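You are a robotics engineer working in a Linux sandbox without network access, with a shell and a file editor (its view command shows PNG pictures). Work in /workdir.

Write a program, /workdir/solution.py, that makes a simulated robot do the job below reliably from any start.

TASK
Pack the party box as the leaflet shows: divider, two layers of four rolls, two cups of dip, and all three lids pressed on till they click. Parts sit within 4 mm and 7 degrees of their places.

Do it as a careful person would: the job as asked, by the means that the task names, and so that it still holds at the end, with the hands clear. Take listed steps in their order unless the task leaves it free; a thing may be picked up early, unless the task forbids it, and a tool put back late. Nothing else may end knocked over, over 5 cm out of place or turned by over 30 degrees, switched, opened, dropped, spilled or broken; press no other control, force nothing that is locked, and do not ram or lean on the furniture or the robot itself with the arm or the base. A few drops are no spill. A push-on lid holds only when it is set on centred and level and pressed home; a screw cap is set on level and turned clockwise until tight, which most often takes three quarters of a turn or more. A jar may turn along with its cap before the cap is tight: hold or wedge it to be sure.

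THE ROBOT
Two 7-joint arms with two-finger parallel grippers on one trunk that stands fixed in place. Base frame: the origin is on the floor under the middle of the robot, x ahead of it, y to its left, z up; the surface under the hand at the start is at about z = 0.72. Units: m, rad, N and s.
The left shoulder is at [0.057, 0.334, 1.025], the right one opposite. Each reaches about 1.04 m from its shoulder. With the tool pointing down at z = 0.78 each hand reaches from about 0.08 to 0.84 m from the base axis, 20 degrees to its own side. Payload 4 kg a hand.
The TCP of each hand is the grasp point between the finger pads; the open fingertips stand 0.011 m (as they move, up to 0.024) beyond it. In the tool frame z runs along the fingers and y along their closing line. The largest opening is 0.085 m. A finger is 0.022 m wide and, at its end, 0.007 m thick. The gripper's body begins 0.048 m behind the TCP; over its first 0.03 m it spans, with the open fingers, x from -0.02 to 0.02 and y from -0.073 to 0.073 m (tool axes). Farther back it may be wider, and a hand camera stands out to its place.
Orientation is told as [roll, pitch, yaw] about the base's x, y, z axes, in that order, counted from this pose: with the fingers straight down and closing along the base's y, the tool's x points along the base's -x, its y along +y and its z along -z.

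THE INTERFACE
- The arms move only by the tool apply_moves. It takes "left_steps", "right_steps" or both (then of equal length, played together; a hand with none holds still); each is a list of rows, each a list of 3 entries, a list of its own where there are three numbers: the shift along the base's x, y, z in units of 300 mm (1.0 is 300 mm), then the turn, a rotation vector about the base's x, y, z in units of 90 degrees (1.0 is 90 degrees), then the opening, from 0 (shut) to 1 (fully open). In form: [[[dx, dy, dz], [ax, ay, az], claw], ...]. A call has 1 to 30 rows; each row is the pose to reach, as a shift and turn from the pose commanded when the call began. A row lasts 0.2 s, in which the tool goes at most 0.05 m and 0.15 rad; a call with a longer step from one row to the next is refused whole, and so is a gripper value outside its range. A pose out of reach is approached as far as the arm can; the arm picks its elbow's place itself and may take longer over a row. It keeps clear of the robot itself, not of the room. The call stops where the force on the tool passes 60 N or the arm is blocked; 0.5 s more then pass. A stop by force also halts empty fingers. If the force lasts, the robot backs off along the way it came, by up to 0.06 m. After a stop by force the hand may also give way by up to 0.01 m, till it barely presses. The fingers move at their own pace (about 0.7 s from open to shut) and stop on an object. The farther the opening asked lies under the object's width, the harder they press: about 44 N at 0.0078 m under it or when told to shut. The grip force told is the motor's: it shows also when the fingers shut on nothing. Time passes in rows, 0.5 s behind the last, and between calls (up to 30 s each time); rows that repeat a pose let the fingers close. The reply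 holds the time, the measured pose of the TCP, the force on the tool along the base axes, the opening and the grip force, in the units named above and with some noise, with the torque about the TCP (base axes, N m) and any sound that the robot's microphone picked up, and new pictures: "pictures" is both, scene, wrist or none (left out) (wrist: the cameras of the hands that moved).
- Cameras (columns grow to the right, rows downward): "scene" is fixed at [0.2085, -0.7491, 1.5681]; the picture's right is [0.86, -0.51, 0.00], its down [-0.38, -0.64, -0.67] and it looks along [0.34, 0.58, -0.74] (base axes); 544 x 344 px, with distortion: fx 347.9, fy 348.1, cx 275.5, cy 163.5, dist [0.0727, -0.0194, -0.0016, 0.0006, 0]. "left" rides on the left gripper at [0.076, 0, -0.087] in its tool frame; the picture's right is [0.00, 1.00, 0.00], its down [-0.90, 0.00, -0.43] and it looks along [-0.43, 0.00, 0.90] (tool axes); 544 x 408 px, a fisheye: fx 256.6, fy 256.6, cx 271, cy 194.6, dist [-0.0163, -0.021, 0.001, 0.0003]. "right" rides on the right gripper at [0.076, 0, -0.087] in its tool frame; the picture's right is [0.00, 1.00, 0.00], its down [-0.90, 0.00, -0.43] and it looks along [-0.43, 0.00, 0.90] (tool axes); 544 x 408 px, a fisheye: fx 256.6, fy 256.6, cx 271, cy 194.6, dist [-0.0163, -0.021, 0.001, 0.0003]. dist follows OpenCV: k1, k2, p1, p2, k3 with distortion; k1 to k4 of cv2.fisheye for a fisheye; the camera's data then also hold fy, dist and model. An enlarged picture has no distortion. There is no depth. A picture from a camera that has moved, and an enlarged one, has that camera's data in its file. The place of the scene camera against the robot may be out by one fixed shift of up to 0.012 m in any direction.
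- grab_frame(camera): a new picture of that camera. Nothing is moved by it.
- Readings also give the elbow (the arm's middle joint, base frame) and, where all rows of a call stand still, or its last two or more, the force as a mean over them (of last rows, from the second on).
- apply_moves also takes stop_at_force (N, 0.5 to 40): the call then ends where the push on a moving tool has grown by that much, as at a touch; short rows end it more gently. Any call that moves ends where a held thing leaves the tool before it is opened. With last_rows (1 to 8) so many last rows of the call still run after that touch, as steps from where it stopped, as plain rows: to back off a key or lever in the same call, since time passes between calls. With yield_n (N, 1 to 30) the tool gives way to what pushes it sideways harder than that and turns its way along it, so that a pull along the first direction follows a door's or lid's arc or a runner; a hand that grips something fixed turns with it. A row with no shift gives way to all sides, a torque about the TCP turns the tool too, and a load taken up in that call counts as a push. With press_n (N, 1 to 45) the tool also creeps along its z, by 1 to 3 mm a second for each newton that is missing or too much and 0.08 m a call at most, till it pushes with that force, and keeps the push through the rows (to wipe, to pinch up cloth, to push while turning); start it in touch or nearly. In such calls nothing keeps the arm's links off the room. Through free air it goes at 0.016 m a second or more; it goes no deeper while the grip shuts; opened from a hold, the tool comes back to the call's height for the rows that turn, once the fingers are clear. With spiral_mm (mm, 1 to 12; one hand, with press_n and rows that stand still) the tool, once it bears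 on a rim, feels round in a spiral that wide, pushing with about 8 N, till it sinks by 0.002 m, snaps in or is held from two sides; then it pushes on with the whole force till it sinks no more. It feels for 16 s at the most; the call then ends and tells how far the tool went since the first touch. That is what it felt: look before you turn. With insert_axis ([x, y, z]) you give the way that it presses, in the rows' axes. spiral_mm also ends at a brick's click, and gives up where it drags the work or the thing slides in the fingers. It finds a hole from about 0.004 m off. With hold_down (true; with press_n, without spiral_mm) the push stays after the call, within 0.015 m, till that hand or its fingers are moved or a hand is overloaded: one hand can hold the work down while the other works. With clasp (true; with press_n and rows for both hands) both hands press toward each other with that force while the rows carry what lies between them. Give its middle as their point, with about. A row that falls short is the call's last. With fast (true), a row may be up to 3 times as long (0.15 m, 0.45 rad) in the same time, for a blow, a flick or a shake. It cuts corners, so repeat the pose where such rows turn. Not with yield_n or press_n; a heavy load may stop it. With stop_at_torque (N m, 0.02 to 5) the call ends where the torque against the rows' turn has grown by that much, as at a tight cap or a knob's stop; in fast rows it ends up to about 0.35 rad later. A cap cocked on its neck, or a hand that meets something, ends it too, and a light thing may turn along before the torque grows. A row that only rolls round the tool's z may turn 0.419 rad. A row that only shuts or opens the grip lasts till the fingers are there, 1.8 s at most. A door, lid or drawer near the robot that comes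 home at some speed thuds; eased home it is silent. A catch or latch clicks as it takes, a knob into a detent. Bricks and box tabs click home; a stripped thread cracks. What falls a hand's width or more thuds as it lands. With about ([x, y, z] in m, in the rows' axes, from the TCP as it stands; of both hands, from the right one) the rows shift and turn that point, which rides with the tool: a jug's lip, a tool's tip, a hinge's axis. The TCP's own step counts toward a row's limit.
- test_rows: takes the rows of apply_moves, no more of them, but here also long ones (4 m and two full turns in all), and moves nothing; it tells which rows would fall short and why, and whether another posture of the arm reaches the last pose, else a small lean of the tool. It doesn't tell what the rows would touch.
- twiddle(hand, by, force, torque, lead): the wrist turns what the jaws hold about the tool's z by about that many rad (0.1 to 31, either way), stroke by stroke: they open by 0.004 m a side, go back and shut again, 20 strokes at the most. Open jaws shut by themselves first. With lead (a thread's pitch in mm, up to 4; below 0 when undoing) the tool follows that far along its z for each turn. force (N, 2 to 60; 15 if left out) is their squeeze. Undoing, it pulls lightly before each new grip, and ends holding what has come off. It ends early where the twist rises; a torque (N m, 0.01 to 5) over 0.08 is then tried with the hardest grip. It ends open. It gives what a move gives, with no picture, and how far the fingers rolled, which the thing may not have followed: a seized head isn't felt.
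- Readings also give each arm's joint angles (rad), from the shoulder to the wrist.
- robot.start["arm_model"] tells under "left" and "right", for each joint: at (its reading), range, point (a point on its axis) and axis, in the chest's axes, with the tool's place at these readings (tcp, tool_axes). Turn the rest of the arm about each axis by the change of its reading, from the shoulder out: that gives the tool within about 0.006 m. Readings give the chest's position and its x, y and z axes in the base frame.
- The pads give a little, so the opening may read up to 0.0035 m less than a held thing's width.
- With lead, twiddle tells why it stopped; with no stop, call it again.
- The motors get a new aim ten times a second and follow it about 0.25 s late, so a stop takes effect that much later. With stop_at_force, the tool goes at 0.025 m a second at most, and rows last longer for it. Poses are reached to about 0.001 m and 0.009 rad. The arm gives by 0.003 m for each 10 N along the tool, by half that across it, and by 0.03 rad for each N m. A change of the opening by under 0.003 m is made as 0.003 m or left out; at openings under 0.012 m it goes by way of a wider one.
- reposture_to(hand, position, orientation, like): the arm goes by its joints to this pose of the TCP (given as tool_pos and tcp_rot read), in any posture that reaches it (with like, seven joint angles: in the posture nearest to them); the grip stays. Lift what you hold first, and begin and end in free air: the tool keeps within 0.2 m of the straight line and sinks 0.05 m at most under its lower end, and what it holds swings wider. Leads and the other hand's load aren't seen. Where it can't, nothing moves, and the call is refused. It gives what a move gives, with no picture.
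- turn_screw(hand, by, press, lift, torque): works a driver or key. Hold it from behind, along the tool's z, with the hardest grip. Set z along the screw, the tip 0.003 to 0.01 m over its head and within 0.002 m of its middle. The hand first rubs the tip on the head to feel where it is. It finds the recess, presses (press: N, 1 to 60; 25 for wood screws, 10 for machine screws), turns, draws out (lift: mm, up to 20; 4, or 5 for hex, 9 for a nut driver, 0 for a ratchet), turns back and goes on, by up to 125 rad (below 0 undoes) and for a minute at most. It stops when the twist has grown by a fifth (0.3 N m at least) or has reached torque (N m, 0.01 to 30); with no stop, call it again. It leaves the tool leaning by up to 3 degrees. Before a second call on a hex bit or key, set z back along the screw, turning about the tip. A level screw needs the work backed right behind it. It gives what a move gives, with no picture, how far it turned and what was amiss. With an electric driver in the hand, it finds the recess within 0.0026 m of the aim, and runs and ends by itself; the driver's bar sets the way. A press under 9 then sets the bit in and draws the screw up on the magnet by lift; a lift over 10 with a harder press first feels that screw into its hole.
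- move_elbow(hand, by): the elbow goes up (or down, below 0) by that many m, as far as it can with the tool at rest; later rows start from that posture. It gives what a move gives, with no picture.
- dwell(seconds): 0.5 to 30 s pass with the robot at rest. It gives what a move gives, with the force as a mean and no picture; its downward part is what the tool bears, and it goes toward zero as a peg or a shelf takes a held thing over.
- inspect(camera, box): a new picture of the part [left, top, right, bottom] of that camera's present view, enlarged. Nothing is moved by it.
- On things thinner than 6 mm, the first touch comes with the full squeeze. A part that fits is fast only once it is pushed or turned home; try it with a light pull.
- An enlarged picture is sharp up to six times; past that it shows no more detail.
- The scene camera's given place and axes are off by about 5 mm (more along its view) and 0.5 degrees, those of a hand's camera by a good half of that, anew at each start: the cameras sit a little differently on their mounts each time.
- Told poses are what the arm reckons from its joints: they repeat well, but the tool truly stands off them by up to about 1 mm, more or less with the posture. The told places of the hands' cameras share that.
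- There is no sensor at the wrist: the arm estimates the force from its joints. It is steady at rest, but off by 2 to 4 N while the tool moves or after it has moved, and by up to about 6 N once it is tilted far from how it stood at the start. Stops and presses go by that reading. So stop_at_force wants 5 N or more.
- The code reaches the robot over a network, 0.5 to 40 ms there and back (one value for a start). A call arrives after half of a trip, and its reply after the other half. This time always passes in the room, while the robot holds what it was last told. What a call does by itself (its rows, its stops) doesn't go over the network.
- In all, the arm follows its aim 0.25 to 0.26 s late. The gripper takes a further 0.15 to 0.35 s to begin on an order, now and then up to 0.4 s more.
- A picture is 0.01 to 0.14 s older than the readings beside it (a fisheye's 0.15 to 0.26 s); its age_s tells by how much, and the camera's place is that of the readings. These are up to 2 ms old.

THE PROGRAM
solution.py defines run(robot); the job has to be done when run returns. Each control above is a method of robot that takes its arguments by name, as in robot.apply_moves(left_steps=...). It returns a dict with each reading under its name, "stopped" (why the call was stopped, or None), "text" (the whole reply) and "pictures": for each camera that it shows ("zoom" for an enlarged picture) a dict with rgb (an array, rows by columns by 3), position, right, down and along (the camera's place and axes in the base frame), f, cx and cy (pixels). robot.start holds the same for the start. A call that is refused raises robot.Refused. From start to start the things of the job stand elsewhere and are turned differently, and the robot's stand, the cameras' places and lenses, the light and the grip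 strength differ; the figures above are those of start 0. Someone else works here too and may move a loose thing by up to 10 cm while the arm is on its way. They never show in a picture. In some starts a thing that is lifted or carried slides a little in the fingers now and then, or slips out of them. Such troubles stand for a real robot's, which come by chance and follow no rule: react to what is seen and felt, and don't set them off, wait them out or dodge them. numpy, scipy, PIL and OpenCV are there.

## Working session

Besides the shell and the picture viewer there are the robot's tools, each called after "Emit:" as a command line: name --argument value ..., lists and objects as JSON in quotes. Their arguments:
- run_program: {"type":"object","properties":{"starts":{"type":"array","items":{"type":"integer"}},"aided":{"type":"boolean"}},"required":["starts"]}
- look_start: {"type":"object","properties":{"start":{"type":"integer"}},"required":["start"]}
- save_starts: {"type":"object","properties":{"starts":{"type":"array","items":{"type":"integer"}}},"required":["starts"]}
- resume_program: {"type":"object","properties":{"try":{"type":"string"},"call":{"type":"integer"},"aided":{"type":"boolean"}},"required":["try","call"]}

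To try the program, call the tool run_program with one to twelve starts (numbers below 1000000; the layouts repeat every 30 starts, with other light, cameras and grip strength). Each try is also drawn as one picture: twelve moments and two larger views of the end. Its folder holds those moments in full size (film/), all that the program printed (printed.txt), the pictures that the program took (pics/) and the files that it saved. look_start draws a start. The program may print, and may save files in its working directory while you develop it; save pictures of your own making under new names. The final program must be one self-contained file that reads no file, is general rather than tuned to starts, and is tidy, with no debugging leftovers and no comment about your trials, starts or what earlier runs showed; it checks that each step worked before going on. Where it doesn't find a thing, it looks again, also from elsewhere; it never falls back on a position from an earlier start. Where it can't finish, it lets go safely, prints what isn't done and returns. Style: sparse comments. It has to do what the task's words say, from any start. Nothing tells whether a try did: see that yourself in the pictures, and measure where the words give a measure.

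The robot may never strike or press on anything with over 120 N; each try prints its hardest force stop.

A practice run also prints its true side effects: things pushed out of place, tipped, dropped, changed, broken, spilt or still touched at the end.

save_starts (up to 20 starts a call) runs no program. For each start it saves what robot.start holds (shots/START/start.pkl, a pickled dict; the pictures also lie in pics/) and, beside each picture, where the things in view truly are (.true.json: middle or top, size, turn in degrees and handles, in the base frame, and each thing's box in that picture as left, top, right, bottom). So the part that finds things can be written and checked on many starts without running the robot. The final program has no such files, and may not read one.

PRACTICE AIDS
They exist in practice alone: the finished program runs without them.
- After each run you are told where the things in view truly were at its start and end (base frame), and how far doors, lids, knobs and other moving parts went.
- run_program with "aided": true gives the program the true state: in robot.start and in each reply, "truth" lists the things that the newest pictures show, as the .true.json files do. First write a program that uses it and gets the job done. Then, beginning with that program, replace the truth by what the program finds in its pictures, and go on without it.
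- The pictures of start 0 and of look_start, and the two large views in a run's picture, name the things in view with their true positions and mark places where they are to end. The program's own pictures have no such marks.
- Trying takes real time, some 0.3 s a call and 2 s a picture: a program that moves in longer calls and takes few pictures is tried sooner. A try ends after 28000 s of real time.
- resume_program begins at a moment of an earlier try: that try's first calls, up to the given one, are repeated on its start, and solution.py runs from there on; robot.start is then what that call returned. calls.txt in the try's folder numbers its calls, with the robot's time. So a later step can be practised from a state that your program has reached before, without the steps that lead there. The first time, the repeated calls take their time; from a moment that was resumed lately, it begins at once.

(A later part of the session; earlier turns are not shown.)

```bash
cd /workdir; sed -n 341,670p dev/src/4job.py; cat /tmp/exp.py; cat dev/dbg.py dev/build.sh /tmp/e.py
```

```text
                place()
            except Slip:
                arm = self.arm
                log('SLIP', shape.name, arm.pos, bool(arm.load))
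                last = arm.carried() if arm.load else arm.source
                self.release(max(arm.opening, shape.openings[1] * MM))
                if self.is_loose(shape, last):
                    astray, self.sightings[shape] = None, [resting(shape, last.at, last.yaw)]
                    continue
            try:
                astray = secure()
            except Missing:
                log('MISSING', shape.name)
                astray = self.fetch(shape, aim())
            if not astray:
                return
        raise Trouble(f'the {shape.name} could not be put in its place')

    def stray(self, shape, aim, free):
        """A part that does not sit in its place, with the picture of it."""
        view, goal = self.see_box(), aim()
        pose = fit([view], shape, goal, free, (4, 2.5, 1.5, 1))
        log('CHECK', shape.name, np.round(self.box.local(pose.at) / MM, 1), np.round((goal.rot.inv() * pose.rot).as_rotvec() / DEG, 1), round(pose.score, 2))
        if pose.score < 0.5:
            raise Missing(f'the {shape.name} is not in its place')
        if apart(pose.at, goal.at) > 3.2 * MM or abs(pose.at[2] - goal.at[2]) > 3.2 * MM or pose.tilt > 3 * DEG:
            return pose, view
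        return None

    def put_back(self):
        """Sets the load down where it was taken."""
        arm = self.arm
        try:
            if arm.load:
                opening = arm.load.openings[0] * MM
                arm.travel(*arm.hand_for(arm.source.moved(20 * MM * Z)))
                self.home_in(arm.source.moved(20 * MM * Z), 0.5 * MM)
                self.lower(arm.source.moved(1.5 * MM * Z))
                self.release(opening)
        except Slip:
            self.release(arm.opening + 8 * MM)

    # The leaflet's steps

    def divider(self):
        def aim():
            return self.spot(Box.slot, 0, FLOOR + Divider.height, np.pi / 2)

        def enter():
            """Turned a little it passes the rim easily, and it centres the box as it is straightened."""
            arm, low = self.arm, RIM + Box.ribs + 7 * MM
            self.regard(self.bring(aim, 8 * MM))
            arm.go(*arm.hand_for(self.hover(aim(), RIM + 8 * MM, 20 * DEG)))
            if not self.lower(self.hover(aim(), low + 1.5 * MM, 20 * DEG)):
                return False
            arm.go(*arm.hand_for(self.hover(aim(), low)))
            for near, far in np.array([(0, 0), (0, 0), (0, 0.5), (0, -0.5), (0.4, 0.4), (-0.4, -0.4)]) * MM:
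                arm.wait(2)
                view = arm.view()
                if not self.still_there(view) or not self.still_there(self.regard(view, zoom=True)):
                    break
                goal = aim()
                goal = Pose(goal([goal.local(arm.carried().at)[0], (near + far) / 2, 0]), goal.yaw + (far - near) / 0.118)
                self.home_in(self.hover(goal, low), 0.25 * MM)
                stopped = arm.shift(-13 * MM * Z, step=0.0012, stop_at_force=6)
                log('  try', near / MM, far / MM, round(arm.carried().at[2]*1e3-54, 1), 'STOP' if stopped else 'in')
                if not stopped and self.lower(goal, 12 * MM):
                    return True
                arm.shift((low + Divider.height - arm.carried().at[2]) * Z)
            return False

        def slide_in():
            for _ in range(4):
                if enter():
                    return self.release(15 * MM)
                self.rise()
            raise Trouble('the divider does not go in')

        self.attempt(Divider, aim, slide_in, lambda: self.stray(Divider, aim, 'xya'))

    def liner(self, layer):
        def aim():
            return self.spot(LINER_AT, 0, FLOOR + layer * Liner.height, np.pi / 2)

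        def set_in():
            for _ in range(5):
                self.regard(self.bring(aim))
                self.home_in(self.hover(aim(), RIM + 3 * MM), 0.5 * MM)
                if self.lower(aim(), 3.5 * MM):
                    return self.release(15 * MM)
                self.rise()
            raise Trouble('the liner does not go in')

        self.attempt(Liner, aim, set_in, lambda: self.stray(Liner, aim, 'xyzarp'))
        self.empty = list(FLUTES)

    def roll(self, layer):
        top = FLOOR + layer * Liner.height

        def flute(u):
            return self.spot(LINER_AT + u, 0, top - 14 * MM, np.pi / 2)

        def aim():
            return flute(self.empty[0])

        def lay():
            """The fingers do not fit in a flute, and they need room from the divider and the wall."""
            arm = self.arm
            self.regard(self.bring(aim))
            room = (26 if layer == 1 else 19.5) * MM
            u = np.clip(LINER_AT + self.empty[0], Box.slot + 1.5 * MM + room, 100.5 * MM - room)
            rebound = layer * MM * (len(self.empty) == len(FLUTES))
            goal = self.over(self.spot(u, -rebound, top, np.pi / 2), top + (1 + layer * 0.7) * MM)
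            self.home_in(Pose(level(goal.at, arm.carried().at[2]), goal.yaw), 0.8 * MM)
            arm.go(*arm.hand_for(goal), step=0.005, stop_at_force=7)
            log('  lay', np.round(self.box.local(arm.carried().at) / MM, 1))
            self.release(24 * MM)

        def newest(view):
            """The roll in the box that is not one of those laid before."""
            def is_new(roll):
                laid = [flute(u) for u in FLUTES if u not in self.empty]
                old = any(apart(roll.at, p.at) < 10 * MM and abs(wrap(roll.yaw - p.yaw)) < 12 * DEG for p in laid)
                return Roll.is_at(view, roll) and not old

            starts = [aim().moved(aim().rot.apply(X) * x * MM) for x in (0, -8, 8)]
            rolls = list(filter(is_new, (fit([view], Roll, start, 'xya', (4, 2.5, 1.5, 1)) for start in starts)))
            if not rolls:
                guesses = [p for z in (-10 * MM, 10 * MM) for p in search(view, Roll, level(flute(0).at, top + z), 0.08, 10)]
                rolls = list(filter(is_new, (fit([view], Roll, guess, 'xyza', (5, 3, 1.5, 1)) for guess in guesses)))
            return max(rolls, key=lambda roll: roll.score, default=None)

        def straighten():
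            for within in np.array([2.7, 2.7, 3, 3, 3.5, 3.5, 3.8]) * MM:
                view = self.see_box()
                roll = newest(view)
                if roll is None:
                    raise Missing('a roll is not in its flute')
                log('CHECK', 'roll', np.round(self.box.local(roll.at) / MM, 1), round(wrap(roll.yaw - aim().yaw) / DEG, 1), round(roll.score, 2))
                self.empty.sort(key=lambda u: apart(flute(u).at, roll.at))
                goal = aim()
                askew = wrap(roll.yaw - goal.yaw)
                if abs(askew) > 20 * DEG or abs(goal.local(roll.at)[1]) > 17 * MM or roll.at[2] > top:
                    return roll, view
                if roll.at[2] != goal.at[2]:
                    roll = fit([view], Roll, Pose(level(roll.at, goal.at[2]), roll.yaw), 'xya', (3, 1.5, 1))
                if apart(roll.at, goal.at) < within and abs(askew) < 5.5 * DEG:
                    self.empty = sorted(self.empty[1:], key=abs)
                    return None
                roll = Pose(roll.at, goal.yaw + askew)
                points = np.outer((-25 * MM, 25 * MM) if abs(askew) >= 5.5 * DEG else (0,), X)
                point = max(points, key=lambda point: apart(roll(point), goal(point)))
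                along, across, _ = point - goal.local(roll(point))
                riding = abs(across) > 7 * MM
                # Pushed across, it rolls and so lags behind the finger.
                across += 3.5 * MM * np.sign(across) * (abs(across) > 2.6 * MM)
                self.nudge(roll(point) + (Roll.height + 4 * MM * riding) * Z, goal.rot.apply([along, across, 0]), goal.yaw, 2.5 * MM)
            raise Trouble('a roll does not lie in its flute')

        self.attempt(Roll, aim, lay, straighten)

    def cup_spot(self, side, above=0.0):
        return self.spot(CUPS_AT[0], side * CUPS_AT[1], FLOOR + Cup.height + above, np.pi / 2)

    def look_at_cup(self, side):
        return self.visit(lambda: self.arm.look(self.cup_spot(side).at, 0.15, self.cup_spot(side).yaw, ahead=0.0))

    def see_cup(self, side):
        view, spot = self.look_at_cup(side), self.cup_spot(side)
        cup = fit([view], Cup, spot, 'xy', (6, 3, 1.5))
        if not Cup.is_at(view, cup):
            cup = min(detect(view, Cup, spot.at, 0.035), key=lambda p: apart(p.at, spot.at), default=None)
        if cup is None:
            raise Missing('a cup does not stand in its place')
        cup = fit([self.arm.zoom(view, around(cup.at, 0.036))], Cup, Pose(cup.at, spot.yaw), 'xy', (1.2, 0.6, 0.4))
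        log('cup', np.round(self.box.local(cup.at)[:2] / MM, 2), round(cup.score, 2))
        return cup

    def see_lid(self, side):
        view, spot = self.look_at_cup(side), self.cup_spot(side, SEATED)
        rough = max((fit([view], FineLid, spot.moved(heading(a) * 4 * MM), 'xyz', (7, 4, 2)) for a in np.arange(4) * np.pi / 2),
                    key=lambda lid: lid.score - 10 * abs(lid.at[2] - spot.at[2]))
        close = self.arm.zoom(view, around(spot.at, 0.044))
        starts = [Pose(level(rough.at, spot.at[2] + tilt * 25 * MM), spot.yaw, heading(a) * tilt)
                  for tilt, count in ((0, 1), (8 * DEG, 6), (22 * DEG, 4)) for a in spot.yaw + np.arange(count) * 2 * np.pi / count]
        lids = [fit([close], FineLid, start, 'xyzrp', (3, 2, 1.2, 0.6)) for start in starts]
        lid = max(lids, key=lambda lid: lid.score and np.exp(-(lid.misses / 0.4) ** 2).mean())
        log('lid', np.round(self.box.local(lid.at) / MM + (0, 0, 22), 1), np.round(self.box.rot.inv().apply(lid.rot.apply(Z))[:2] / DEG, 1), round(lid.score, 2))
        if lid.score < 0.4 or Cup.tinted(close, spot):
            raise Missing('a lid does not lie on its cup')
        return lid

    def centre(self, side, see, within):
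        """Slides a cup by the inner side of its rim or lid until it is in its place."""
        for tries_left in range(5, -1, -1):
            pose = see(side)
            miss = level(self.cup_spot(side).at - pose.at, 0)
            u, v, _ = np.abs(self.box.rot.inv().apply(miss))
            if u < 2.4 * MM and v < (within if tries_left > 1 else max(within, 2 * MM)):
                return
            if tries_left:
                self.nudge(pose.at - side * 14 * MM * self.box.rot.apply(Y), miss + 0.4 * MM * unit(miss))
        raise Trouble('a cup cannot be set in its place')

    def cup(self, side):
        def aim():
            return self.cup_spot(side)

        def stand():
            """The fingers do not fit beside it in the box, so they let go just over the rim."""
            arm = self.arm
            self.regard(self.bring(aim, 8 * MM), zoom=True)
            goal = self.over(aim(), RIM + 1.2 * MM)
            self.home_in(Pose(level(goal.at, arm.carried().at[2]), goal.yaw), 0.6 * MM)
            if not arm.go(*arm.hand_for(goal), step=0.005, stop_at_force=8):
                self.home_in(goal, 0.4 * MM)
            log('release', np.round(self.box.local(arm.carried().at - Cup.height * arm.carried().rot.apply(Z)) / MM, 1), np.round(arm.carried().lean[:2] / DEG, 1))
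            self.release(55 * MM)

        self.attempt(Cup, aim, stand, lambda: self.centre(side, self.see_cup, 1.3 * MM))

    def cup_lid(self, side):
        cup, clicks = self.cup_spot(side), self.clicks
        cup_in_box = self.box.local(cup.at)

        def approach():
            nonlocal cup
            cup = self.see_cup(side)
            self.arm.travel(*self.arm.hand_for(self.over(cup, RIM + 7.5 * MM)), hold=3)
            return self.arm.view()

        def set_on():
            self.regard(self.see_box(), zoom=True)
            self.regard(self.visit(approach), zoom=True)
            goal = self.over(cup, RIM + 1.5 * MM)
            self.arm.go(*self.arm.hand_for(goal), step=0.004, stop_at_force=8)
            self.home_in(goal, 0.2 * MM)
            cup_in_box[:] = self.box.local(cup.at)
            self.release(60 * MM)

        def seat():
            for _ in range(12):
                lid = self.see_lid(side)
                miss = level(self.box(cup_in_box) - lid.at, 0)
                low = level(lid.rot.apply(Z), 0)
                if lid.tilt < 2.5 * DEG and lid.at[2] < FLOOR + Cup.height + 6.5 * MM:
                    self.push(lid.at, lid.yaw)
                    if self.clicks > clicks:
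                        return self.centre(side, self.see_lid, (1.3 if side < 0 else 2.4) * MM)
                elif 2.5 * DEG <= lid.tilt < 15 * DEG:
                    self.nudge(lid(11.5 * MM * lid.rot.inv().apply(unit(low))), -unit(low) * (np.linalg.norm(miss) + MM))
                else:
                    self.nudge(lid.at + 8 * MM * lid.tilt * Z, miss, depth=16 * MM * lid.tilt + 4 * MM)
            raise Trouble('a cup lid does not click')

        self.attempt(CupLid, lambda: self.cup_spot(side, SEATED), set_on, seat)

    def box_lid(self):
        def aim():
            return self.spot(0, 0, RIM + BoxLid.home)

        def set_on():
            for x, y in np.array([(0, 0), (0, 0), (0, 1), (0, -1), (1, 0), (-1, 0)]) * MM:
                self.regard(self.bring(aim, 25 * MM))
                goal = self.hover(aim().moved(self.box.rot.apply([x, y, 0])), RIM + 3 * MM)
                self.arm.go(*self.arm.hand_for(goal), step=0.01)
                self.home_in(goal, 0.3 * MM)
                if self.lower(aim(), 3.5 * MM):
                    return self.release(30 * MM)
                self.rise()
            raise Trouble('the box lid does not go on')

        def press():
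            clicks = self.clicks
            for _ in range(4):
                lid, view = self.examine(BoxLid, aim())
                if lid is None:
                    raise Missing('the lid is not on the box')
                lid = fit([view], BoxLid, lid, 'xyzarp', (4, 2.5, 1.5, 1))
                log('CHECK', 'box lid', np.round(self.box.local(lid.at) / MM, 1), np.round(lid.lean / DEG, 1), round(lid.score, 2))
                if abs(lid.at[2] - aim().at[2]) > 3.5 * MM or lid.tilt > 2 * DEG:
                    break
                if self.clicks > clicks:
                    return None
                self.box, self.rim = Pose(level(lid.at, RIM), self.box.yaw + wrap(lid.yaw - self.box.yaw)), ShutBox
                self.push(aim().at, aim().yaw)
                self.rim = Box
            return lid, view

        self.attempt(BoxLid, aim, set_on, press)

    def steps(self):
        yield 'finding the box', self.prepare, ()
        yield 'divider', self.divider, ()
        for layer in (1, 2):
            yield f'liner {layer}', self.liner, (layer,)
            for i in range(len(FLUTES)):
                yield f'roll {i + 1} of layer {layer}', self.roll, (layer,)
        for i, side in enumerate((-1, 1)):
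            yield f'cup {i + 1}', self.cup, (side,)
        for i, side in enumerate((-1, 1)):
            yield f'cup lid {i + 1}', self.cup_lid, (side,)
        yield 'box lid', self.box_lid, ()


def run(robot):
    packer = Packer(robot)
    steps = list(packer.steps())
    for i, (name, step, arguments) in enumerate(steps):
        if skip(name): continue  #dev
        log('==', name, packer.arm.reply['clock'])
        try:
            step(*arguments)
        except (Trouble, robot.Refused) as trouble:
            print(f'Stopped: {trouble}. Not done:', ', '.join(step[0] for step in steps[i:]))
            break
    else:
        print('The box is packed and all three lids clicked.')
    try:
        packer.put_back()
        packer.arm.park()
    except (Trouble, robot.Refused) as trouble:
        print(f'The arm could not be drawn back: {trouble}')
_pick, _done = Packer.pick, {}
def _drop(arm, tell):
    keep = arm.opening
    for o in (keep + 12 * MM, keep):
        arm.reply = arm.robot.apply_moves(**{arm.side + '_steps': [[[0, 0, 0], [0, 0, 0], min(o / FULL, 1)]]})
    log('HOOK drop', arm.load.name, np.round(arm.pos / MM), arm.reply.get('heard'))
    if tell: raise Slip
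def pick(self, shape, pose, first, goal):
    n = _done[shape] = _done.get(shape, 0) + 1
    arm, rise = self.arm, self.rise
    def hooked():
        if shape is Roll and n in (2, 4, 6, 8, 10):
            rise()
            f = {2: 0.35, 4: 0.55, 6: 0.7, 8: 0.85, 10: 0.95}[n] + np.random.uniform(-0.07, 0.07)
            arm.go(level(arm.pos + f * (goal.at - arm.pos), arm.pos[2]))
            _drop(arm, True)
        elif shape is not Roll and n in (1, 3):
            arm.shift(0.03 * Z); _drop(arm, n == 1)
        rise()
    self.rise = hooked
    try: _pick(self, shape, pose, first, goal)
    finally: del self.rise
Packer.pick = pick


import pickle, sys
np.set_printoptions(suppress=True, linewidth=200)
Pose.__repr__ = lambda p: f'[{p.at[0]*1e3:.1f} {p.at[1]*1e3:.1f} {p.at[2]*1e3:.1f} a{p.yaw/DEG:.1f}' + (f' l{p.lean[0]/DEG:.1f},{p.lean[1]/DEG:.1f}' if p.tilt else '') + f' s{p.score:.2f}]'
_n, _last, _chk = [0], [None], [None]
_log = open('log.txt', 'w')
def log(*a):
    print(f'{_n[0]:03d}', *a, file=_log, flush=True, end=' ' if a[0] == 'CHECK' and _last[0] else '\n')
    if a[0] == 'CHECK' and _last[0]: _chk[0] = a[2] * MM; truth(_last[0], a[1])
def truth(t, name):
    b = [x for x in t if x['name'] == 'party box']
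    if not b: return print(file=_log)
    box = Pose(level(b[0]['centre'], RIM), (b[0]['yaw'] + 180) * DEG); out = []
    for x in t:
        c = box.local(np.array(x['centre']))
        if (name in x['name']) and (name != 'roll' or apart(c, _chk[0]) < 0.016) and abs(c[0]) < 0.11 and abs(c[1]) < 0.07: out.append(f"({c[0]*1e3:.0f} {c[1]*1e3:.0f} {c[2]*1e3:.0f} a{wrap(x['yaw']*DEG-box.yaw, np.pi/2)/DEG:.0f} t{x['tilt']})")
    print('true', *out, file=_log, flush=True)
def keep(view, arm, tag):
    _n[0] += 1; name = f'{_n[0]:03d}{tag}_{sys._getframe(2).f_code.co_name if sys._getframe(2).f_code.co_name != "look" else sys._getframe(3).f_code.co_name}'
    pic = dict(view.picture); ok, png = cv2.imencode('.png', pic.pop('rgb')[:, :, ::-1]); open(name + '.png', 'wb').write(png.tobytes())
    pickle.dump(dict(picture=pic, pos=arm.pos, rot=arm.rot.as_quat(), width=arm.width, mount=arm.mount.copy(), truth=_last[0],
                     load=arm.load and (arm.load.__name__, arm.carried().at, arm.carried().rot.as_quat())), open(name + '.pkl', 'wb'))
def _view(self):
    o = self.robot.grab_frame(camera=self.side); v = View(o['pictures'][self.side], self); _last[0] = o.get('truth'); keep(v, self, self.side[0]); return v
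Arm.view = _view
_zoom = Arm.zoom
def _z(self, wide, points):
    v = _zoom(self, wide, points); keep(v, self, self.side[0] + 'z'); return v
Arm.zoom = _z
SKIP = ()
def skip(name): return any(name.startswith(s) for s in SKIP)
cd /workdir; cat dev/src/[1-4]*.py dev/dbg.py > solution.py; echo "$1" >> solution.py
cd /tmp && python - <<'P'
import runpy,builtins,dis,types
g=runpy.run_path('/workdir/solution.py')
def walk(c):
    for i in dis.get_instructions(c):
        if i.opname=='LOAD_GLOBAL' and i.argval not in g and not hasattr(builtins,i.argval): print('UNDEFINED',i.argval,c.co_name)
    for k in c.co_consts:
        if isinstance(k,types.CodeType): walk(k)
walk(compile(open('/workdir/solution.py').read(),'s','exec'))
P
def sub(f,a,b):
    s=open(f).read(); assert s.count(a)==1,(f,a,s.count(a)); open(f,'w').write(s.replace(a,b))
def between(f,a,b,new):
    s=open(f).read(); i=s.index(a); j=s.index(b,i+1) if b else len(s); open(f,'w').write(s[:i]+new+s[j:])
C,F,S,J=['/workdir/dev/src/'+n for n in ('1core.py','2fit.py','3shapes.py','4job.py')]
```

```bash
cd /workdir; ls runs | tail; echo; grep -v "^... *\(near\|grip\|  top\|  elbow\)" runs/051_start17/log.txt | cut -c1-220 | tail -60
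```

```text
049_start26
050_start10
050_start11
050_start13
050_start15
050_start19
050_start9
051_start16
051_start17
051_start18

023 lowered 0.0 [-0.9 -1.   4.5] False
024 CHECK divider [-35.5   0.2  -4. ] [0.  0.  0.1] 0.85 true (-35 -0 -31 a0 t0)
024 == liner 1 127.6
024 sighted liner 2 [[568.7 -492.8 752.3 a0.1 s0.92], [569.9 -343.4 748.7 a0.1 s0.82]]
025 search liner 0.19 [569.0 -492.7 752.3 a-0.1 s0.55] [[569.3 -492.8 749.8 a-0.1 s0.88], [569.4 -342.2 749.1 a-0.0 s0.80]]
026 HOOK drop liner [ 570. -494.  786.] None
026 SLIP liner [ 0.57   -0.4937  0.7855] True
030 lowered 0.5 [-0.1 -0.6  5.9] False
031 CHECK liner [ 35.    0.4 -32.5] [-0.   0.1  0. ] 0.9 true (35 0 -45 a0 t0)
031 == roll 1 of layer 1 178.4
031 sighted roll 9 [[566.3 166.5 734.0 a0.1 s1.00], [458.8 111.4 734.0 a0.0 s1.00], [566.2 111.3 734.0 a0.2 s1.00], [458.8 166.7 734.0 a-0.0 s1.00], [566.4 221.4 734.0 a0.0 s1.00], [566.4 276.6 734.0 a0.1 s1.00], [459.0 
034   lay [ 19.3  -1.8 -21.3]
035 CHECK roll [ 18.9   0.9 -46. ] -0.4 1.0 true (19 1 -46 a0 t0)
035 == roll 2 of layer 1 211.3
037 HOOK drop roll [528.  34. 832.] None
037 SLIP roll [0.5285 0.0345 0.8317] True
040   lay [ 50.6  -0.3 -22.6]
041 CHECK roll [ 50.7   0.4 -46. ] 0.3 1.0 true (51 0 -46 a0 t72)
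041 == roll 3 of layer 1 276.2
043 sighted roll 6 [[566.5 166.5 734.0 a0.2 s1.00], [459.3 166.5 734.0 a0.3 s1.00], [566.7 221.5 734.0 a0.1 s1.00], [459.2 221.5 734.0 a0.1 s1.00], [459.5 276.6 734.0 a0.1 s1.00], [566.5 276.5 734.0 a0.1 s1.00]]
045 HOOK drop roll [463.  44. 832.] None
045 SLIP roll [0.4626 0.0436 0.8317] True
048   lay [ 74.6   0.  -22.5]
049 CHECK roll [ 84.2  -1.1 -46. ] -0.1 1.0 true (83 -0 -46 a0 t36)
050   box [-1.14  0.36] -0.03 0.77
050   nudge [-6.2  1.1] touch -1.7 False [0.5 0.3 3.1]
051 CHECK roll [ 83.8  -0.7 -46. ] -0.1 1.0 true (83 -0 -46 a0 t36)
051 == roll 4 of layer 1 368.3
053 sighted roll 5 [[566.7 166.6 734.0 a0.2 s1.00], [566.9 221.6 734.0 a0.1 s1.00], [459.5 221.7 734.0 a0.1 s1.00], [566.9 276.7 734.0 a0.0 s1.00], [459.4 276.7 734.0 a0.1 s1.00]]
055 HOOK drop roll [468. -53. 832.] None
055 SLIP roll [ 0.4679 -0.0531  0.8322] True
056 MISSING roll
057 search roll 0.19 [568.2 174.1 734.0 a-0.2 s0.48] [[541.9 229.8 734.0 a-0.9 s1.00], [541.2 174.3 734.0 a-0.7 s1.00], [542.8 285.3 734.0 a-1.0 s1.00]]
059   box [0. 0.] 0.0 0.0
060 search box 0.19 [470.1 -140.7 782.0 a89.3 s0.21] [[445.6 -135.2 782.7 a92.1 s1.00]]
060 box [445.6 -135.2 782.7 a92.1 s0.00] 25.91052505722448
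061 held roll [-9.2 -0.8 -0. ] [0.  8.  0.5] 0.56
061   lay [ -7.4   0.3 -21.9]
062 CHECK roll [-11.4  14.7 -46. ] -0.1 1.0 true (-11 14 -41 a-1 t72)
063   box [ 0.94 -0.88] -0.04 0.79
063 STOP stopped in row 10 (left hand): the force on the tool changed by as much as was asked; the commanded pose now l
063   nudge [ -0.1 -14.7] touch 4.5 True [-0.4  1.   2.9]
064 CHECK roll [-15.4  10.7 -46. ] 1.8 1.0 true (-15 10 -41 a1 t72)
065   box [-0.48 -1.04] -0.03 0.8
065 STOP stopped in row 6 (left hand): the force on the tool changed by as much as was asked; the commanded pose now li
065   nudge [  7.4 -10.7] touch 3.7 True [-1.2  0.   2.6]
066 CHECK roll [-16.    9.6 -46. ] 2.0 1.0 true (-16 8 -41 a2 t72)
067   box [-0.7  -0.72] -0.02 0.79
067 STOP stopped in row 10 (left hand): the force on the tool changed by as much as was asked; the commanded pose now l
067   nudge [ 8.  -9.6] touch 3.6 True [-1.1  1.7  3.1]
068 CHECK roll [-16.8   9.1 -46. ] 2.1 1.0 true (-17 8 -41 a2 t72)
069   box [ 0.78 -0.65] -0.02 0.8
069   nudge [ 8.8 -9.1] touch -2.4 False [-0.3 -0.6 -0.4]
070 CHECK roll [-15.1   3.3 -46. ] 0.4 1.0 true (-16 3 -46 a1 t72)
071   box [-0.75 -0.7 ] -0.0 0.81
071   nudge [ 7.1 -3.3] touch -2.0 False [ 0.1 -1.8  0.5]
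072 CHECK roll [-15.1   3.4 -46. ] 0.4 1.0 true (-16 3 -46 a1 t72)
073   nudge [ 7.1 -3.4] touch -2.7 False [-0.2 -1.3 -0.2]
074 CHECK roll [-15.4   3.3 -46. ] 0.5 1.0 true (-16 3 -46 a1 t72)
075   nudge [ 7.4 -3.3] touch -2.6 False [-1.6 -1.2  1. ]
```

```bash
cd /workdir; cut -c1-220 runs/051_start18/log.txt | tail -60
```

```text
030 lowered 0.3 [0.  1.4 2.7] False
031 CHECK liner [ 34.4   0.8 -32.5] [-0.2 -0.1 -0.1] 0.92 true (34 0 -45 a0 t0)
031 == roll 1 of layer 1 188.7
031 sighted roll 9 [[565.5 170.9 734.0 a0.0 s1.00], [565.5 226.1 734.0 a0.2 s1.00], [565.6 115.9 734.0 a0.3 s1.00], [458.1 170.8 734.0 a0.4 s1.00], [458.0 226.1 734.0 a0.2 s1.00], [458.1 115.6 734.0 a0.3 s1.00], [565.7 6
033   top 1.2
033 near roll [458.9 60.1 734.0 a180.0 s1.00] [ 0. -0.  0.] pitch 0
033 grip 0.0195 0.3
034   lay [ 19.4  -0.9 -21.3]
035 CHECK roll [ 19.3   1.1 -46. ] 0.7 1.0 true (19 0 -46 a1 t0)
035 == roll 2 of layer 1 222.0
037   top 1.0
037 near roll [565.7 59.9 734.0 a180.1 s1.00] [-0.2 -0.3  0. ] pitch 0
037 grip 0.0195 0.2
037 HOOK drop roll [534. -14. 832.] None
037 SLIP roll [ 0.5337 -0.014   0.8316] True
038 search roll 0.19 [533.6 -14.1 734.0 a-179.9 s0.00] [[529.7 53.5 734.0 a4.2 s1.00], [565.7 115.2 734.0 a-0.0 s1.00], [458.3 115.3 734.0 a179.5 s1.00]]
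040   top 1.1
040 near roll [529.8 53.4 734.0 a184.1 s1.00] [-0.3 -0.4  0. ] pitch 0
040 grip 0.0195 0.8
041   lay [ 49.5   0.1 -22.5]
042 CHECK roll [ 50.    0.4 -46. ] -0.3 1.0 true (50 0 -46 a0 t0)
042 == roll 3 of layer 1 298.6
044 sighted roll 6 [[565.6 171.0 734.0 a0.2 s1.00], [565.5 226.1 734.0 a0.1 s1.00], [458.2 171.0 734.0 a0.1 s1.00], [565.7 115.9 734.0 a0.3 s1.00], [458.2 226.2 734.0 a0.0 s1.00], [458.4 115.6 734.0 a0.1 s1.00]]
045   elbow right 13 [-21.  14.   8.]
046   top 1.4
046 near roll [458.6 115.1 734.0 a180.0 s1.00] [-0.2 -0.1  0. ] pitch 0
046 grip 0.0195 0.9
046 HOOK drop roll [471.  11. 832.] None
046 SLIP roll [0.471  0.0114 0.8323] True
047 search roll 0.19 [471.1 11.5 734.0 a180.0 s0.00] [[470.1 -18.0 734.0 a174.2 s1.00], [458.5 170.4 734.0 a-0.1 s1.00], [566.2 115.1 734.0 a-0.1 s1.00]]
048   top 1.0
048 near roll [469.8 -18.0 734.0 a174.1 s1.00] [-0.2  0.   0. ] pitch 0
048 STOP stopped in row 6 (right hand): the force on the tool changed by as much as was asked; the commanded pose now l
048   pick stopped 5.6
048 SLIP roll [ 0.4703 -0.018   0.7551] False
050   top 0.8
050 near roll [469.9 -18.1 734.0 a174.1 s1.00] [-0.  -0.1  0. ] pitch 0
050 STOP stopped in row 6 (right hand): the force on the tool changed by as much as was asked; the commanded pose now l
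050   pick stopped 5.2
050 SLIP roll [ 0.4706 -0.0179  0.7547] False
052   top 0.8
052 near roll [470.1 -18.3 734.0 a174.0 s1.00] [-0.1 -0.4  0. ] pitch 0
052 STOP stopped in row 6 (right hand): the force on the tool changed by as much as was asked; the commanded pose now l
052   pick stopped 5.3
052 SLIP roll [ 0.4705 -0.0184  0.7548] False
054   top 1.1
054 near roll [469.8 -18.0 734.0 a174.1 s1.00] [-0.5 -0.1  0. ] pitch 0
054 STOP stopped in row 6 (right hand): the force on the tool changed by as much as was asked; the commanded pose now l
054   pick stopped 5.4
054 SLIP roll [ 0.47   -0.0176  0.7549] False
056   top 1.0
056 near roll [470.1 -18.2 734.0 a174.0 s1.00] [-0.  -0.1  0. ] pitch 0
056 STOP stopped in row 6 (right hand): the force on the tool changed by as much as was asked; the commanded pose now l
056   pick stopped 5.5
056 SLIP roll [ 0.4705 -0.0186  0.755 ] False
058   top 1.0
058 near roll [470.1 -18.1 734.0 a174.1 s1.00] [-0.1  0.   0. ] pitch 0
058 STOP stopped in row 6 (right hand): the force on the tool changed by as much as was asked; the commanded pose now l
058   pick stopped 5.3
058 SLIP roll [ 0.4705 -0.018   0.7548] False
```

```bash
cd /workdir; ls runs/051_start18 | sed -n 90,104p; ls runs/051_start17 | tail -22; tail -5 runs/051_start17/log.txt | cut -c1-200
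```

```text
045r_examine.png
046r_pick.pkl
046r_pick.png
047r_examine.pkl
047r_examine.png
048r_pick.pkl
048r_pick.png
049r_examine.pkl
049r_examine.png
050r_pick.pkl
050r_pick.png
051r_examine.pkl
051r_examine.png
052r_pick.pkl
052r_pick.png
068l_examine.png
069l_poise.pkl
069l_poise.png
070l_examine.pkl
070l_examine.png
071l_poise.pkl
071l_poise.png
072l_examine.pkl
072l_examine.png
073l_poise.pkl
073l_poise.png
074l_examine.pkl
074l_examine.png
075l_poise.pkl
075l_poise.png
calls.txt
film
film.png
log.txt
pics
printed.txt
solution.py
071   nudge [ 7.1 -3.3] touch -2.0 False [ 0.1 -1.8  0.5]
072 CHECK roll [-15.1   3.4 -46. ] 0.4 1.0 true (-16 3 -46 a1 t72)
073   nudge [ 7.1 -3.4] touch -2.7 False [-0.2 -1.3 -0.2]
074 CHECK roll [-15.4   3.3 -46. ] 0.5 1.0 true (-16 3 -46 a1 t72)
075   nudge [ 7.4 -3.3] touch -2.6 False [-1.6 -1.2  1. ]
```

```bash
cd /workdir; python - <<'P'
import cv2, numpy as np
ims=[cv2.imread(f) for f in ('runs/051_start18/047r_examine.png','runs/051_start18/048r_pick.png','runs/051_start17/056l_examine.png','runs/051_start17/074l_examine.png')]
print([None if i is None else i.shape for i in ims])
ims=[cv2.resize(i,None,fx=1.5,fy=1.5,interpolation=cv2.INTER_CUBIC) for i in ims]
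cv2.imwrite('pics/m.png',np.vstack([np.hstack(ims[:2]),np.hstack(ims[2:])]))
P
```

```text
[(408, 544, 3), (408, 544, 3), None, (408, 544, 3)][ WARN:0@0.026] global loadsave.cpp:275 findDecoder imread_('runs/051_start17/056l_examine.png'): can't open/read file: check file path/integrity
Traceback (most recent call last):
  File "<stdin>", line 4, in <module>
cv2.error: OpenCV(4.12.0) /io/opencv/modules/imgproc/src/resize.cpp:4208: error: (-215:Assertion failed) !ssize.empty() in function 'resize'
```

View /workdir/pics/m.png

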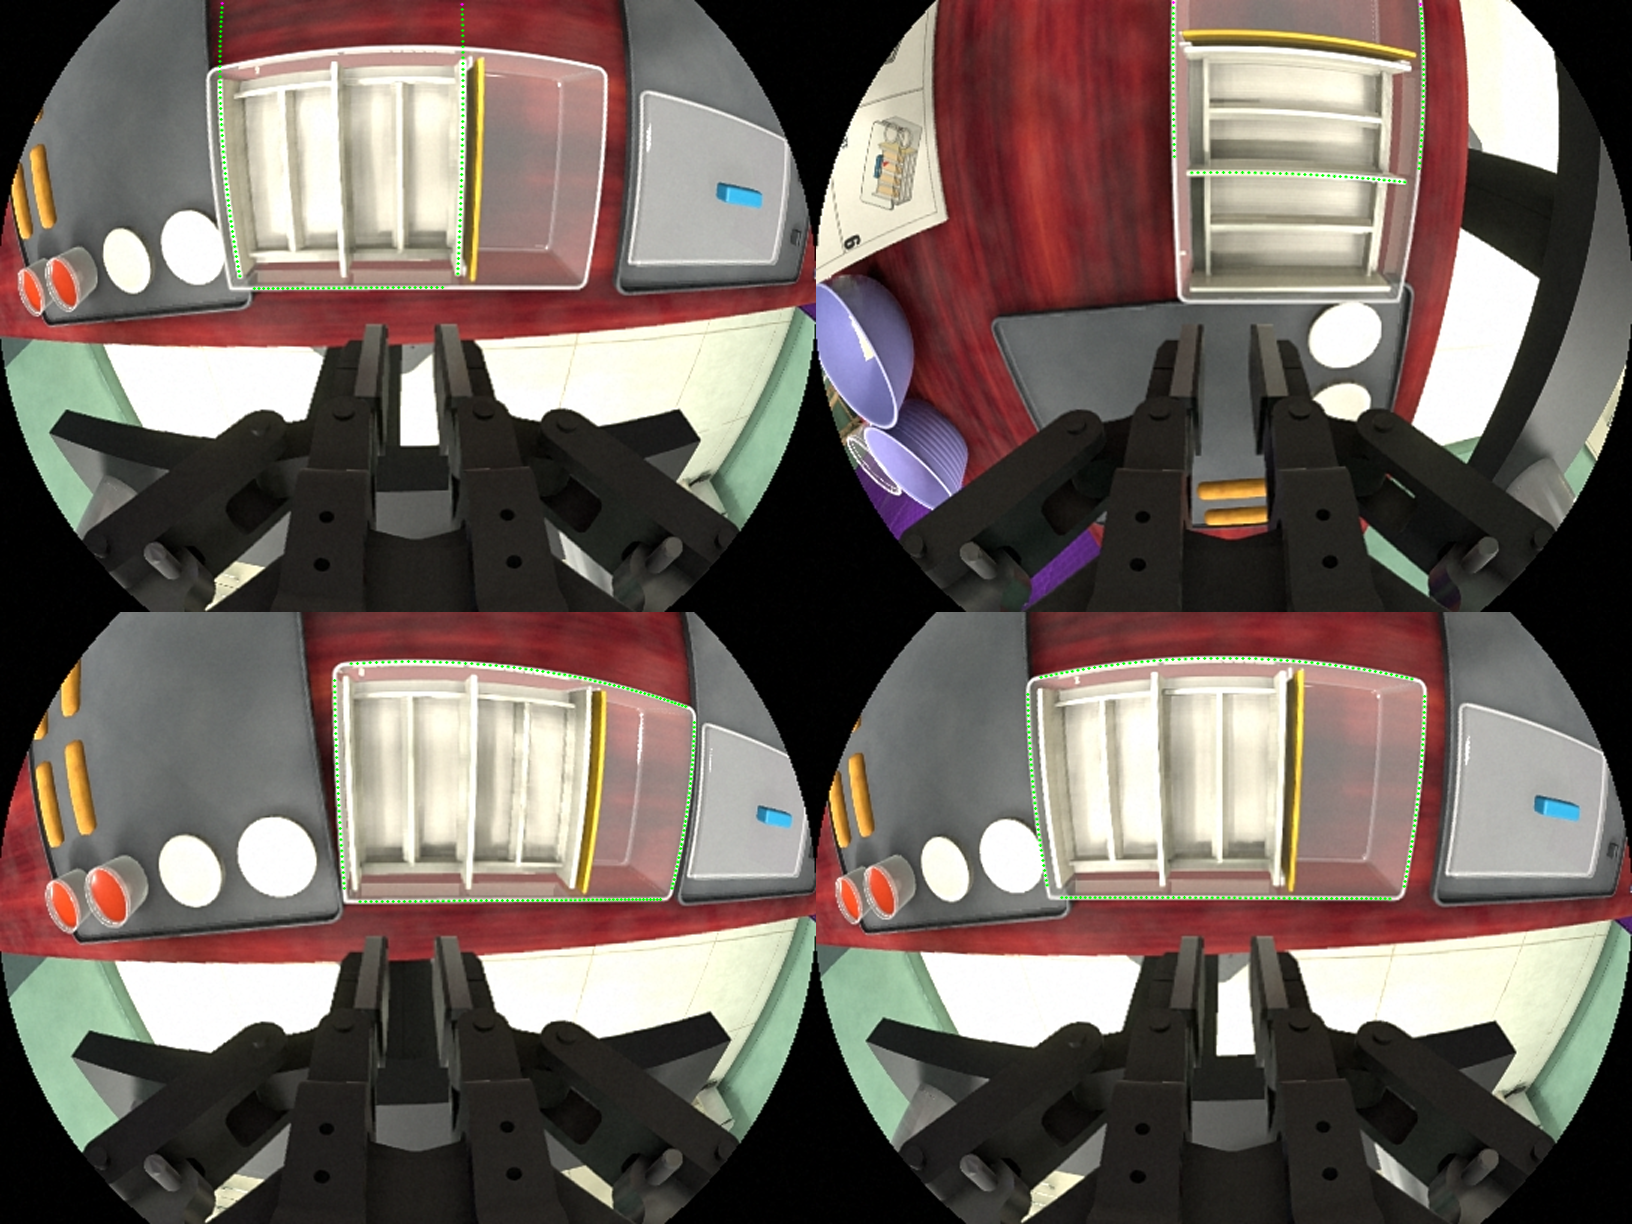

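```bash
cd /workdir; ls runs/051_start17/05[56]*png; python - <<'P'
import cv2, numpy as np, glob
ims=[cv2.imread(glob.glob(f)[0]) for f in ('runs/051_start18/047*.png','runs/051_start18/048*.png','runs/051_start17/056*.png','runs/051_start17/074*.png')]
ims=[cv2.resize(i,None,fx=1.3,fy=1.3,interpolation=cv2.INTER_CUBIC) for i in ims]
cv2.imwrite('pics/m.png',np.vstack([np.hstack(ims[:2]),np.hstack(ims[2:])]))
P
```

```text
runs/051_start17/055r_pick.png
runs/051_start17/056r_examine.png
```

View /workdir/pics/m.png

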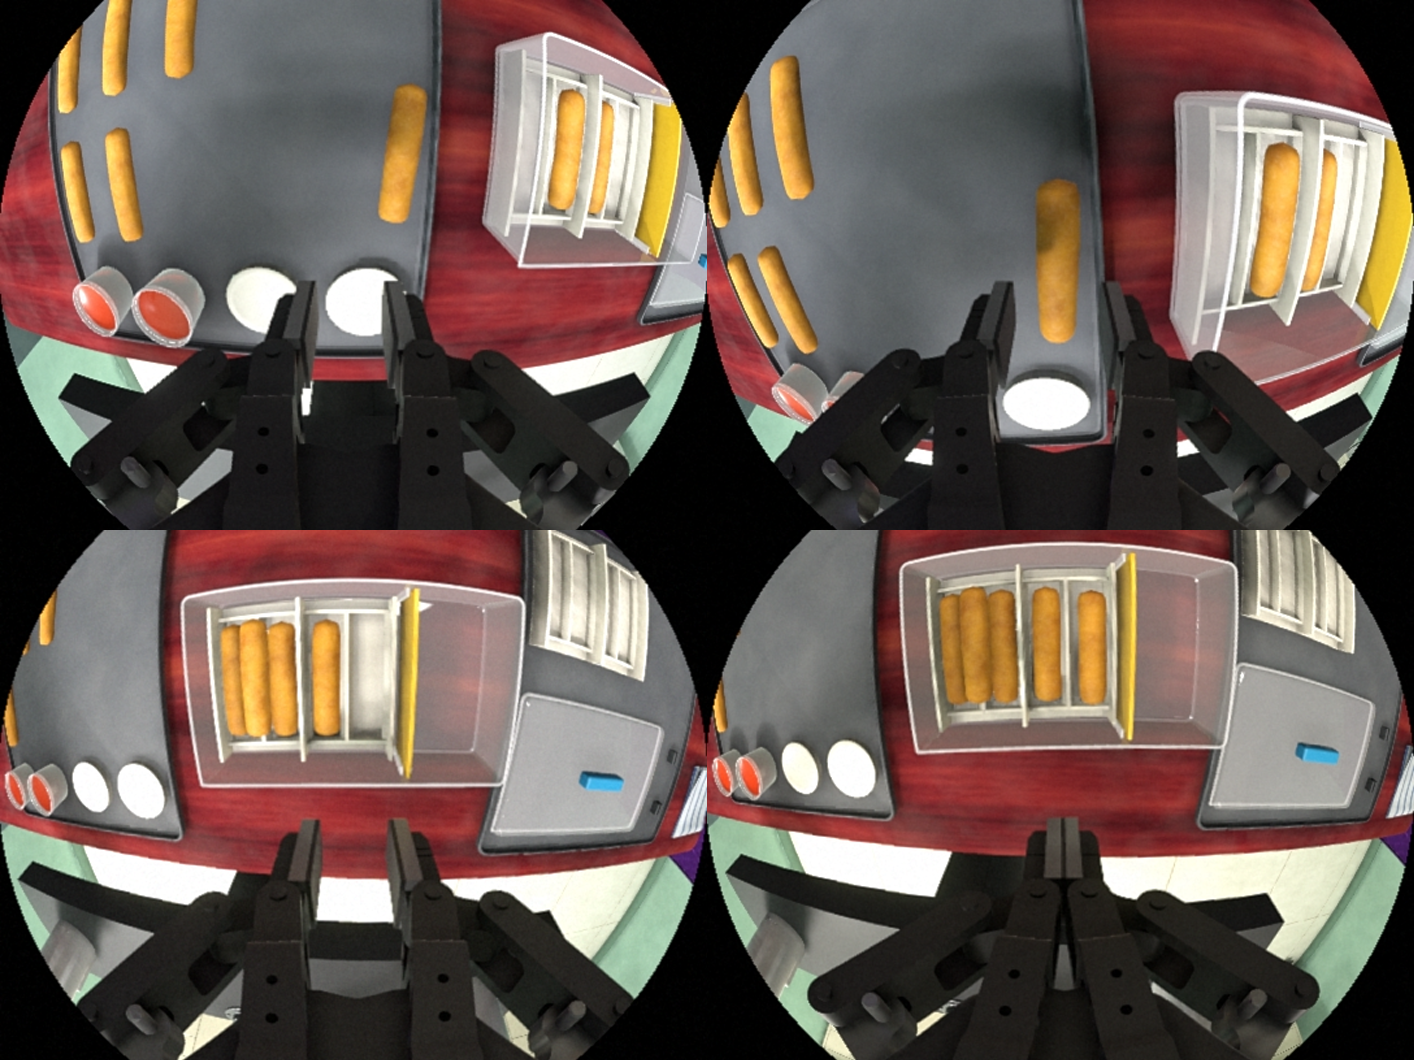

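```bash
cd /workdir; for f in runs/048_* runs/050_* runs/051_*; do awk -v n=$f '/CHECK roll/{if(p){print n": "prev" | "nud" | "$0; p=0}; prev=$0} /nudge/{if(prev~/roll/ && !c){p=1;nud=$0}} /== cup/{c=1}' $f/log.txt | sed 's/CHECK roll//g; s/runs\///; s/  */ /g' | cut -c1-230; done; for f in runs/048_* runs/050_*; do grep -c "CHECK roll" $f/log.txt; done | xargs
```

```text
048_start102: 058 [-12.4 3.2 -20. ] -0.8 1.0 true (-12 3 -20 a-1 t0) (-12 0 -46 a-1 t0) | 059 nudge [ 0.9 -3.2] touch -2.0 False [ 0.4 -0.3 0.1] | 060 [-11.7 0.3 -20. ] -0.4 1.0 true (-12 0 -20 a-0 t0) (-12 0 -46 a-1 t0)
048_start12: 031 [-15. 3.3 -46. ] 0.0 1.0 true (-15 3 -46 a-0 t72) | 032 nudge [ 3.5 -3.3] touch -1.9 False [-0.8 1.1 0.9] | 033 [-14.2 1.1 -46. ] 0.4 1.0 true (-15 -0 -46 a-0 t72)
048_start123: 052 [-10.5 4.4 -20. ] 1.2 1.0 true (-11 4 -20 a2 t0) (-12 -0 -46 a0 t0) | 053 nudge [-1. -4.4] touch -1.9 False [-0.6 0.1 0.8] | 054 [-10.8 0.6 -20. ] 1.3 1.0 true (-12 -0 -20 a2 t0) (-12 -0 -46 a0 t0)
048_start123: 058 [ 22.4 1.3 -20. ] -0.0 1.0 true (22 1 -20 a0 t22) (19 1 -46 a0 t0) | 059 nudge [-2.9 -1.3] touch -1.4 False [-1.8 1.7 2.2] | 060 [ 18.8 1.2 -20. ] 0.1 1.0 true (18 1 -20 a0 t0) (19 1 -46 a0 t0)
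048_start19: 049 [ 84.4 -1.5 -46. ] 0.0 1.0 true (84 -2 -46 a0 t72) | 050 nudge [-2.9 1.5] touch -1.8 False [ 2.1 -1.4 0.2] | 051 [ 84.2 -1.1 -46. ] -0.1 1.0 true (83 -2 -46 a0 t72)
050_start10: 053 [ 84.3 0. -46. ] -0.4 1.0 true (84 -0 -46 a0 t72) | 054 nudge [-6.3 -0. ] touch -2.1 False [0.6 0.2 1.3] | 055 [ 80.6 0.1 -46. ] -0.0 1.0 true (80 -0 -46 a0 t47)
050_start10: 080 [-14.2 1.2 -20. ] 0.4 1.0 true (-14 1 -20 a1 t36) (-13 1 -46 a0 t72) | 081 nudge [ 6.2 -1.2] touch -1.6 False [ 0.6 -0.1 2.7] | 082 [-13.5 -0.1 -20. ] 0.6 1.0 true (-14 -0 -20 a1 t36) (-13 1 -46 a0 t72)
050_start15: 031 [ 21.5 2.7 -46. ] -0.5 1.0 true (21 3 -46 a-1 t12) | 032 nudge [-2.1 -2.7] touch -2.0 False [ 0.3 -1.9 2.6] | 033 [ 17.4 0.8 -46. ] 0.2 1.0 true (17 1 -46 a0 t36)
050_start19: 043 [ -9. 1.5 -46. ] -0.1 1.0 true (-10 1 -46 a0 t36) | 044 nudge [-2.5 -1.5] touch -2.4 False [ 0.9 -0.6 2.2] | 045 [ -9.5 0.9 -46. ] 0.1 1.0 true (-10 -0 -46 a0 t36)
050_start9: 031 [ 19.6 3.9 -46. ] -0.2 1.0 true (19 4 -46 a0 t0) | 032 nudge [-0.1 -3.9] touch -1.9 False [-0.2 -0.5 2.4] | 033 [ 19.7 1. -46. ] -0.2 1.0 true (20 1 -46 a0 t0)
050_start9: 037 [ 48.3 2. -46. ] 0.0 1.0 true (48 2 -46 a0 t36) | 038 nudge [ 2.2 -2. ] touch -1.7 False [-0.3 -0.2 1.4] | 039 [ 49.3 0.6 -46. ] -0.0 1.0 true (49 1 -46 a0 t36)
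050_start9: 064 [ 84.5 2.6 -20. ] -0.2 1.0 true (84 3 -20 a0 t21) (81 2 -46 a0 t0) | 065 nudge [-6.5 -2.6] touch -1.5 False [0.9 2.3 3.1] | 066 [ 81.2 1.1 -20. ] -0.3 1.0 true (81 2 -20 a0 t0) (81 2 -46 a0 t0)
051_start17: 049 [ 84.2 -1.1 -46. ] -0.1 1.0 true (83 -0 -46 a0 t36) | 050 nudge [-6.2 1.1] touch -1.7 False [0.5 0.3 3.1] | 051 [ 83.8 -0.7 -46. ] -0.1 1.0 true (83 -0 -46 a0 t36)
051_start17: 062 [-11.4 14.7 -46. ] -0.1 1.0 true (-11 14 -41 a-1 t72) | 063 nudge [ -0.1 -14.7] touch 4.5 True [-0.4 1. 2.9] | 064 [-15.4 10.7 -46. ] 1.8 1.0 true (-15 10 -41 a1 t72)
051_start17: 064 [-15.4 10.7 -46. ] 1.8 1.0 true (-15 10 -41 a1 t72) | 065 nudge [ 7.4 -10.7] touch 3.7 True [-1.2 0. 2.6] | 066 [-16. 9.6 -46. ] 2.0 1.0 true (-16 8 -41 a2 t72)
051_start17: 066 [-16. 9.6 -46. ] 2.0 1.0 true (-16 8 -41 a2 t72) | 067 nudge [ 8. -9.6] touch 3.6 True [-1.1 1.7 3.1] | 068 [-16.8 9.1 -46. ] 2.1 1.0 true (-17 8 -41 a2 t72)
051_start17: 068 [-16.8 9.1 -46. ] 2.1 1.0 true (-17 8 -41 a2 t72) | 069 nudge [ 8.8 -9.1] touch -2.4 False [-0.3 -0.6 -0.4] | 070 [-15.1 3.3 -46. ] 0.4 1.0 true (-16 3 -46 a1 t72)
051_start17: 070 [-15.1 3.3 -46. ] 0.4 1.0 true (-16 3 -46 a1 t72) | 071 nudge [ 7.1 -3.3] touch -2.0 False [ 0.1 -1.8 0.5] | 072 [-15.1 3.4 -46. ] 0.4 1.0 true (-16 3 -46 a1 t72)
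051_start17: 072 [-15.1 3.4 -46. ] 0.4 1.0 true (-16 3 -46 a1 t72) | 073 nudge [ 7.1 -3.4] touch -2.7 False [-0.2 -1.3 -0.2] | 074 [-15.4 3.3 -46. ] 0.5 1.0 true (-16 3 -46 a1 t72)
9 9 10 9 8 8 10 8 8 9 9 11
```

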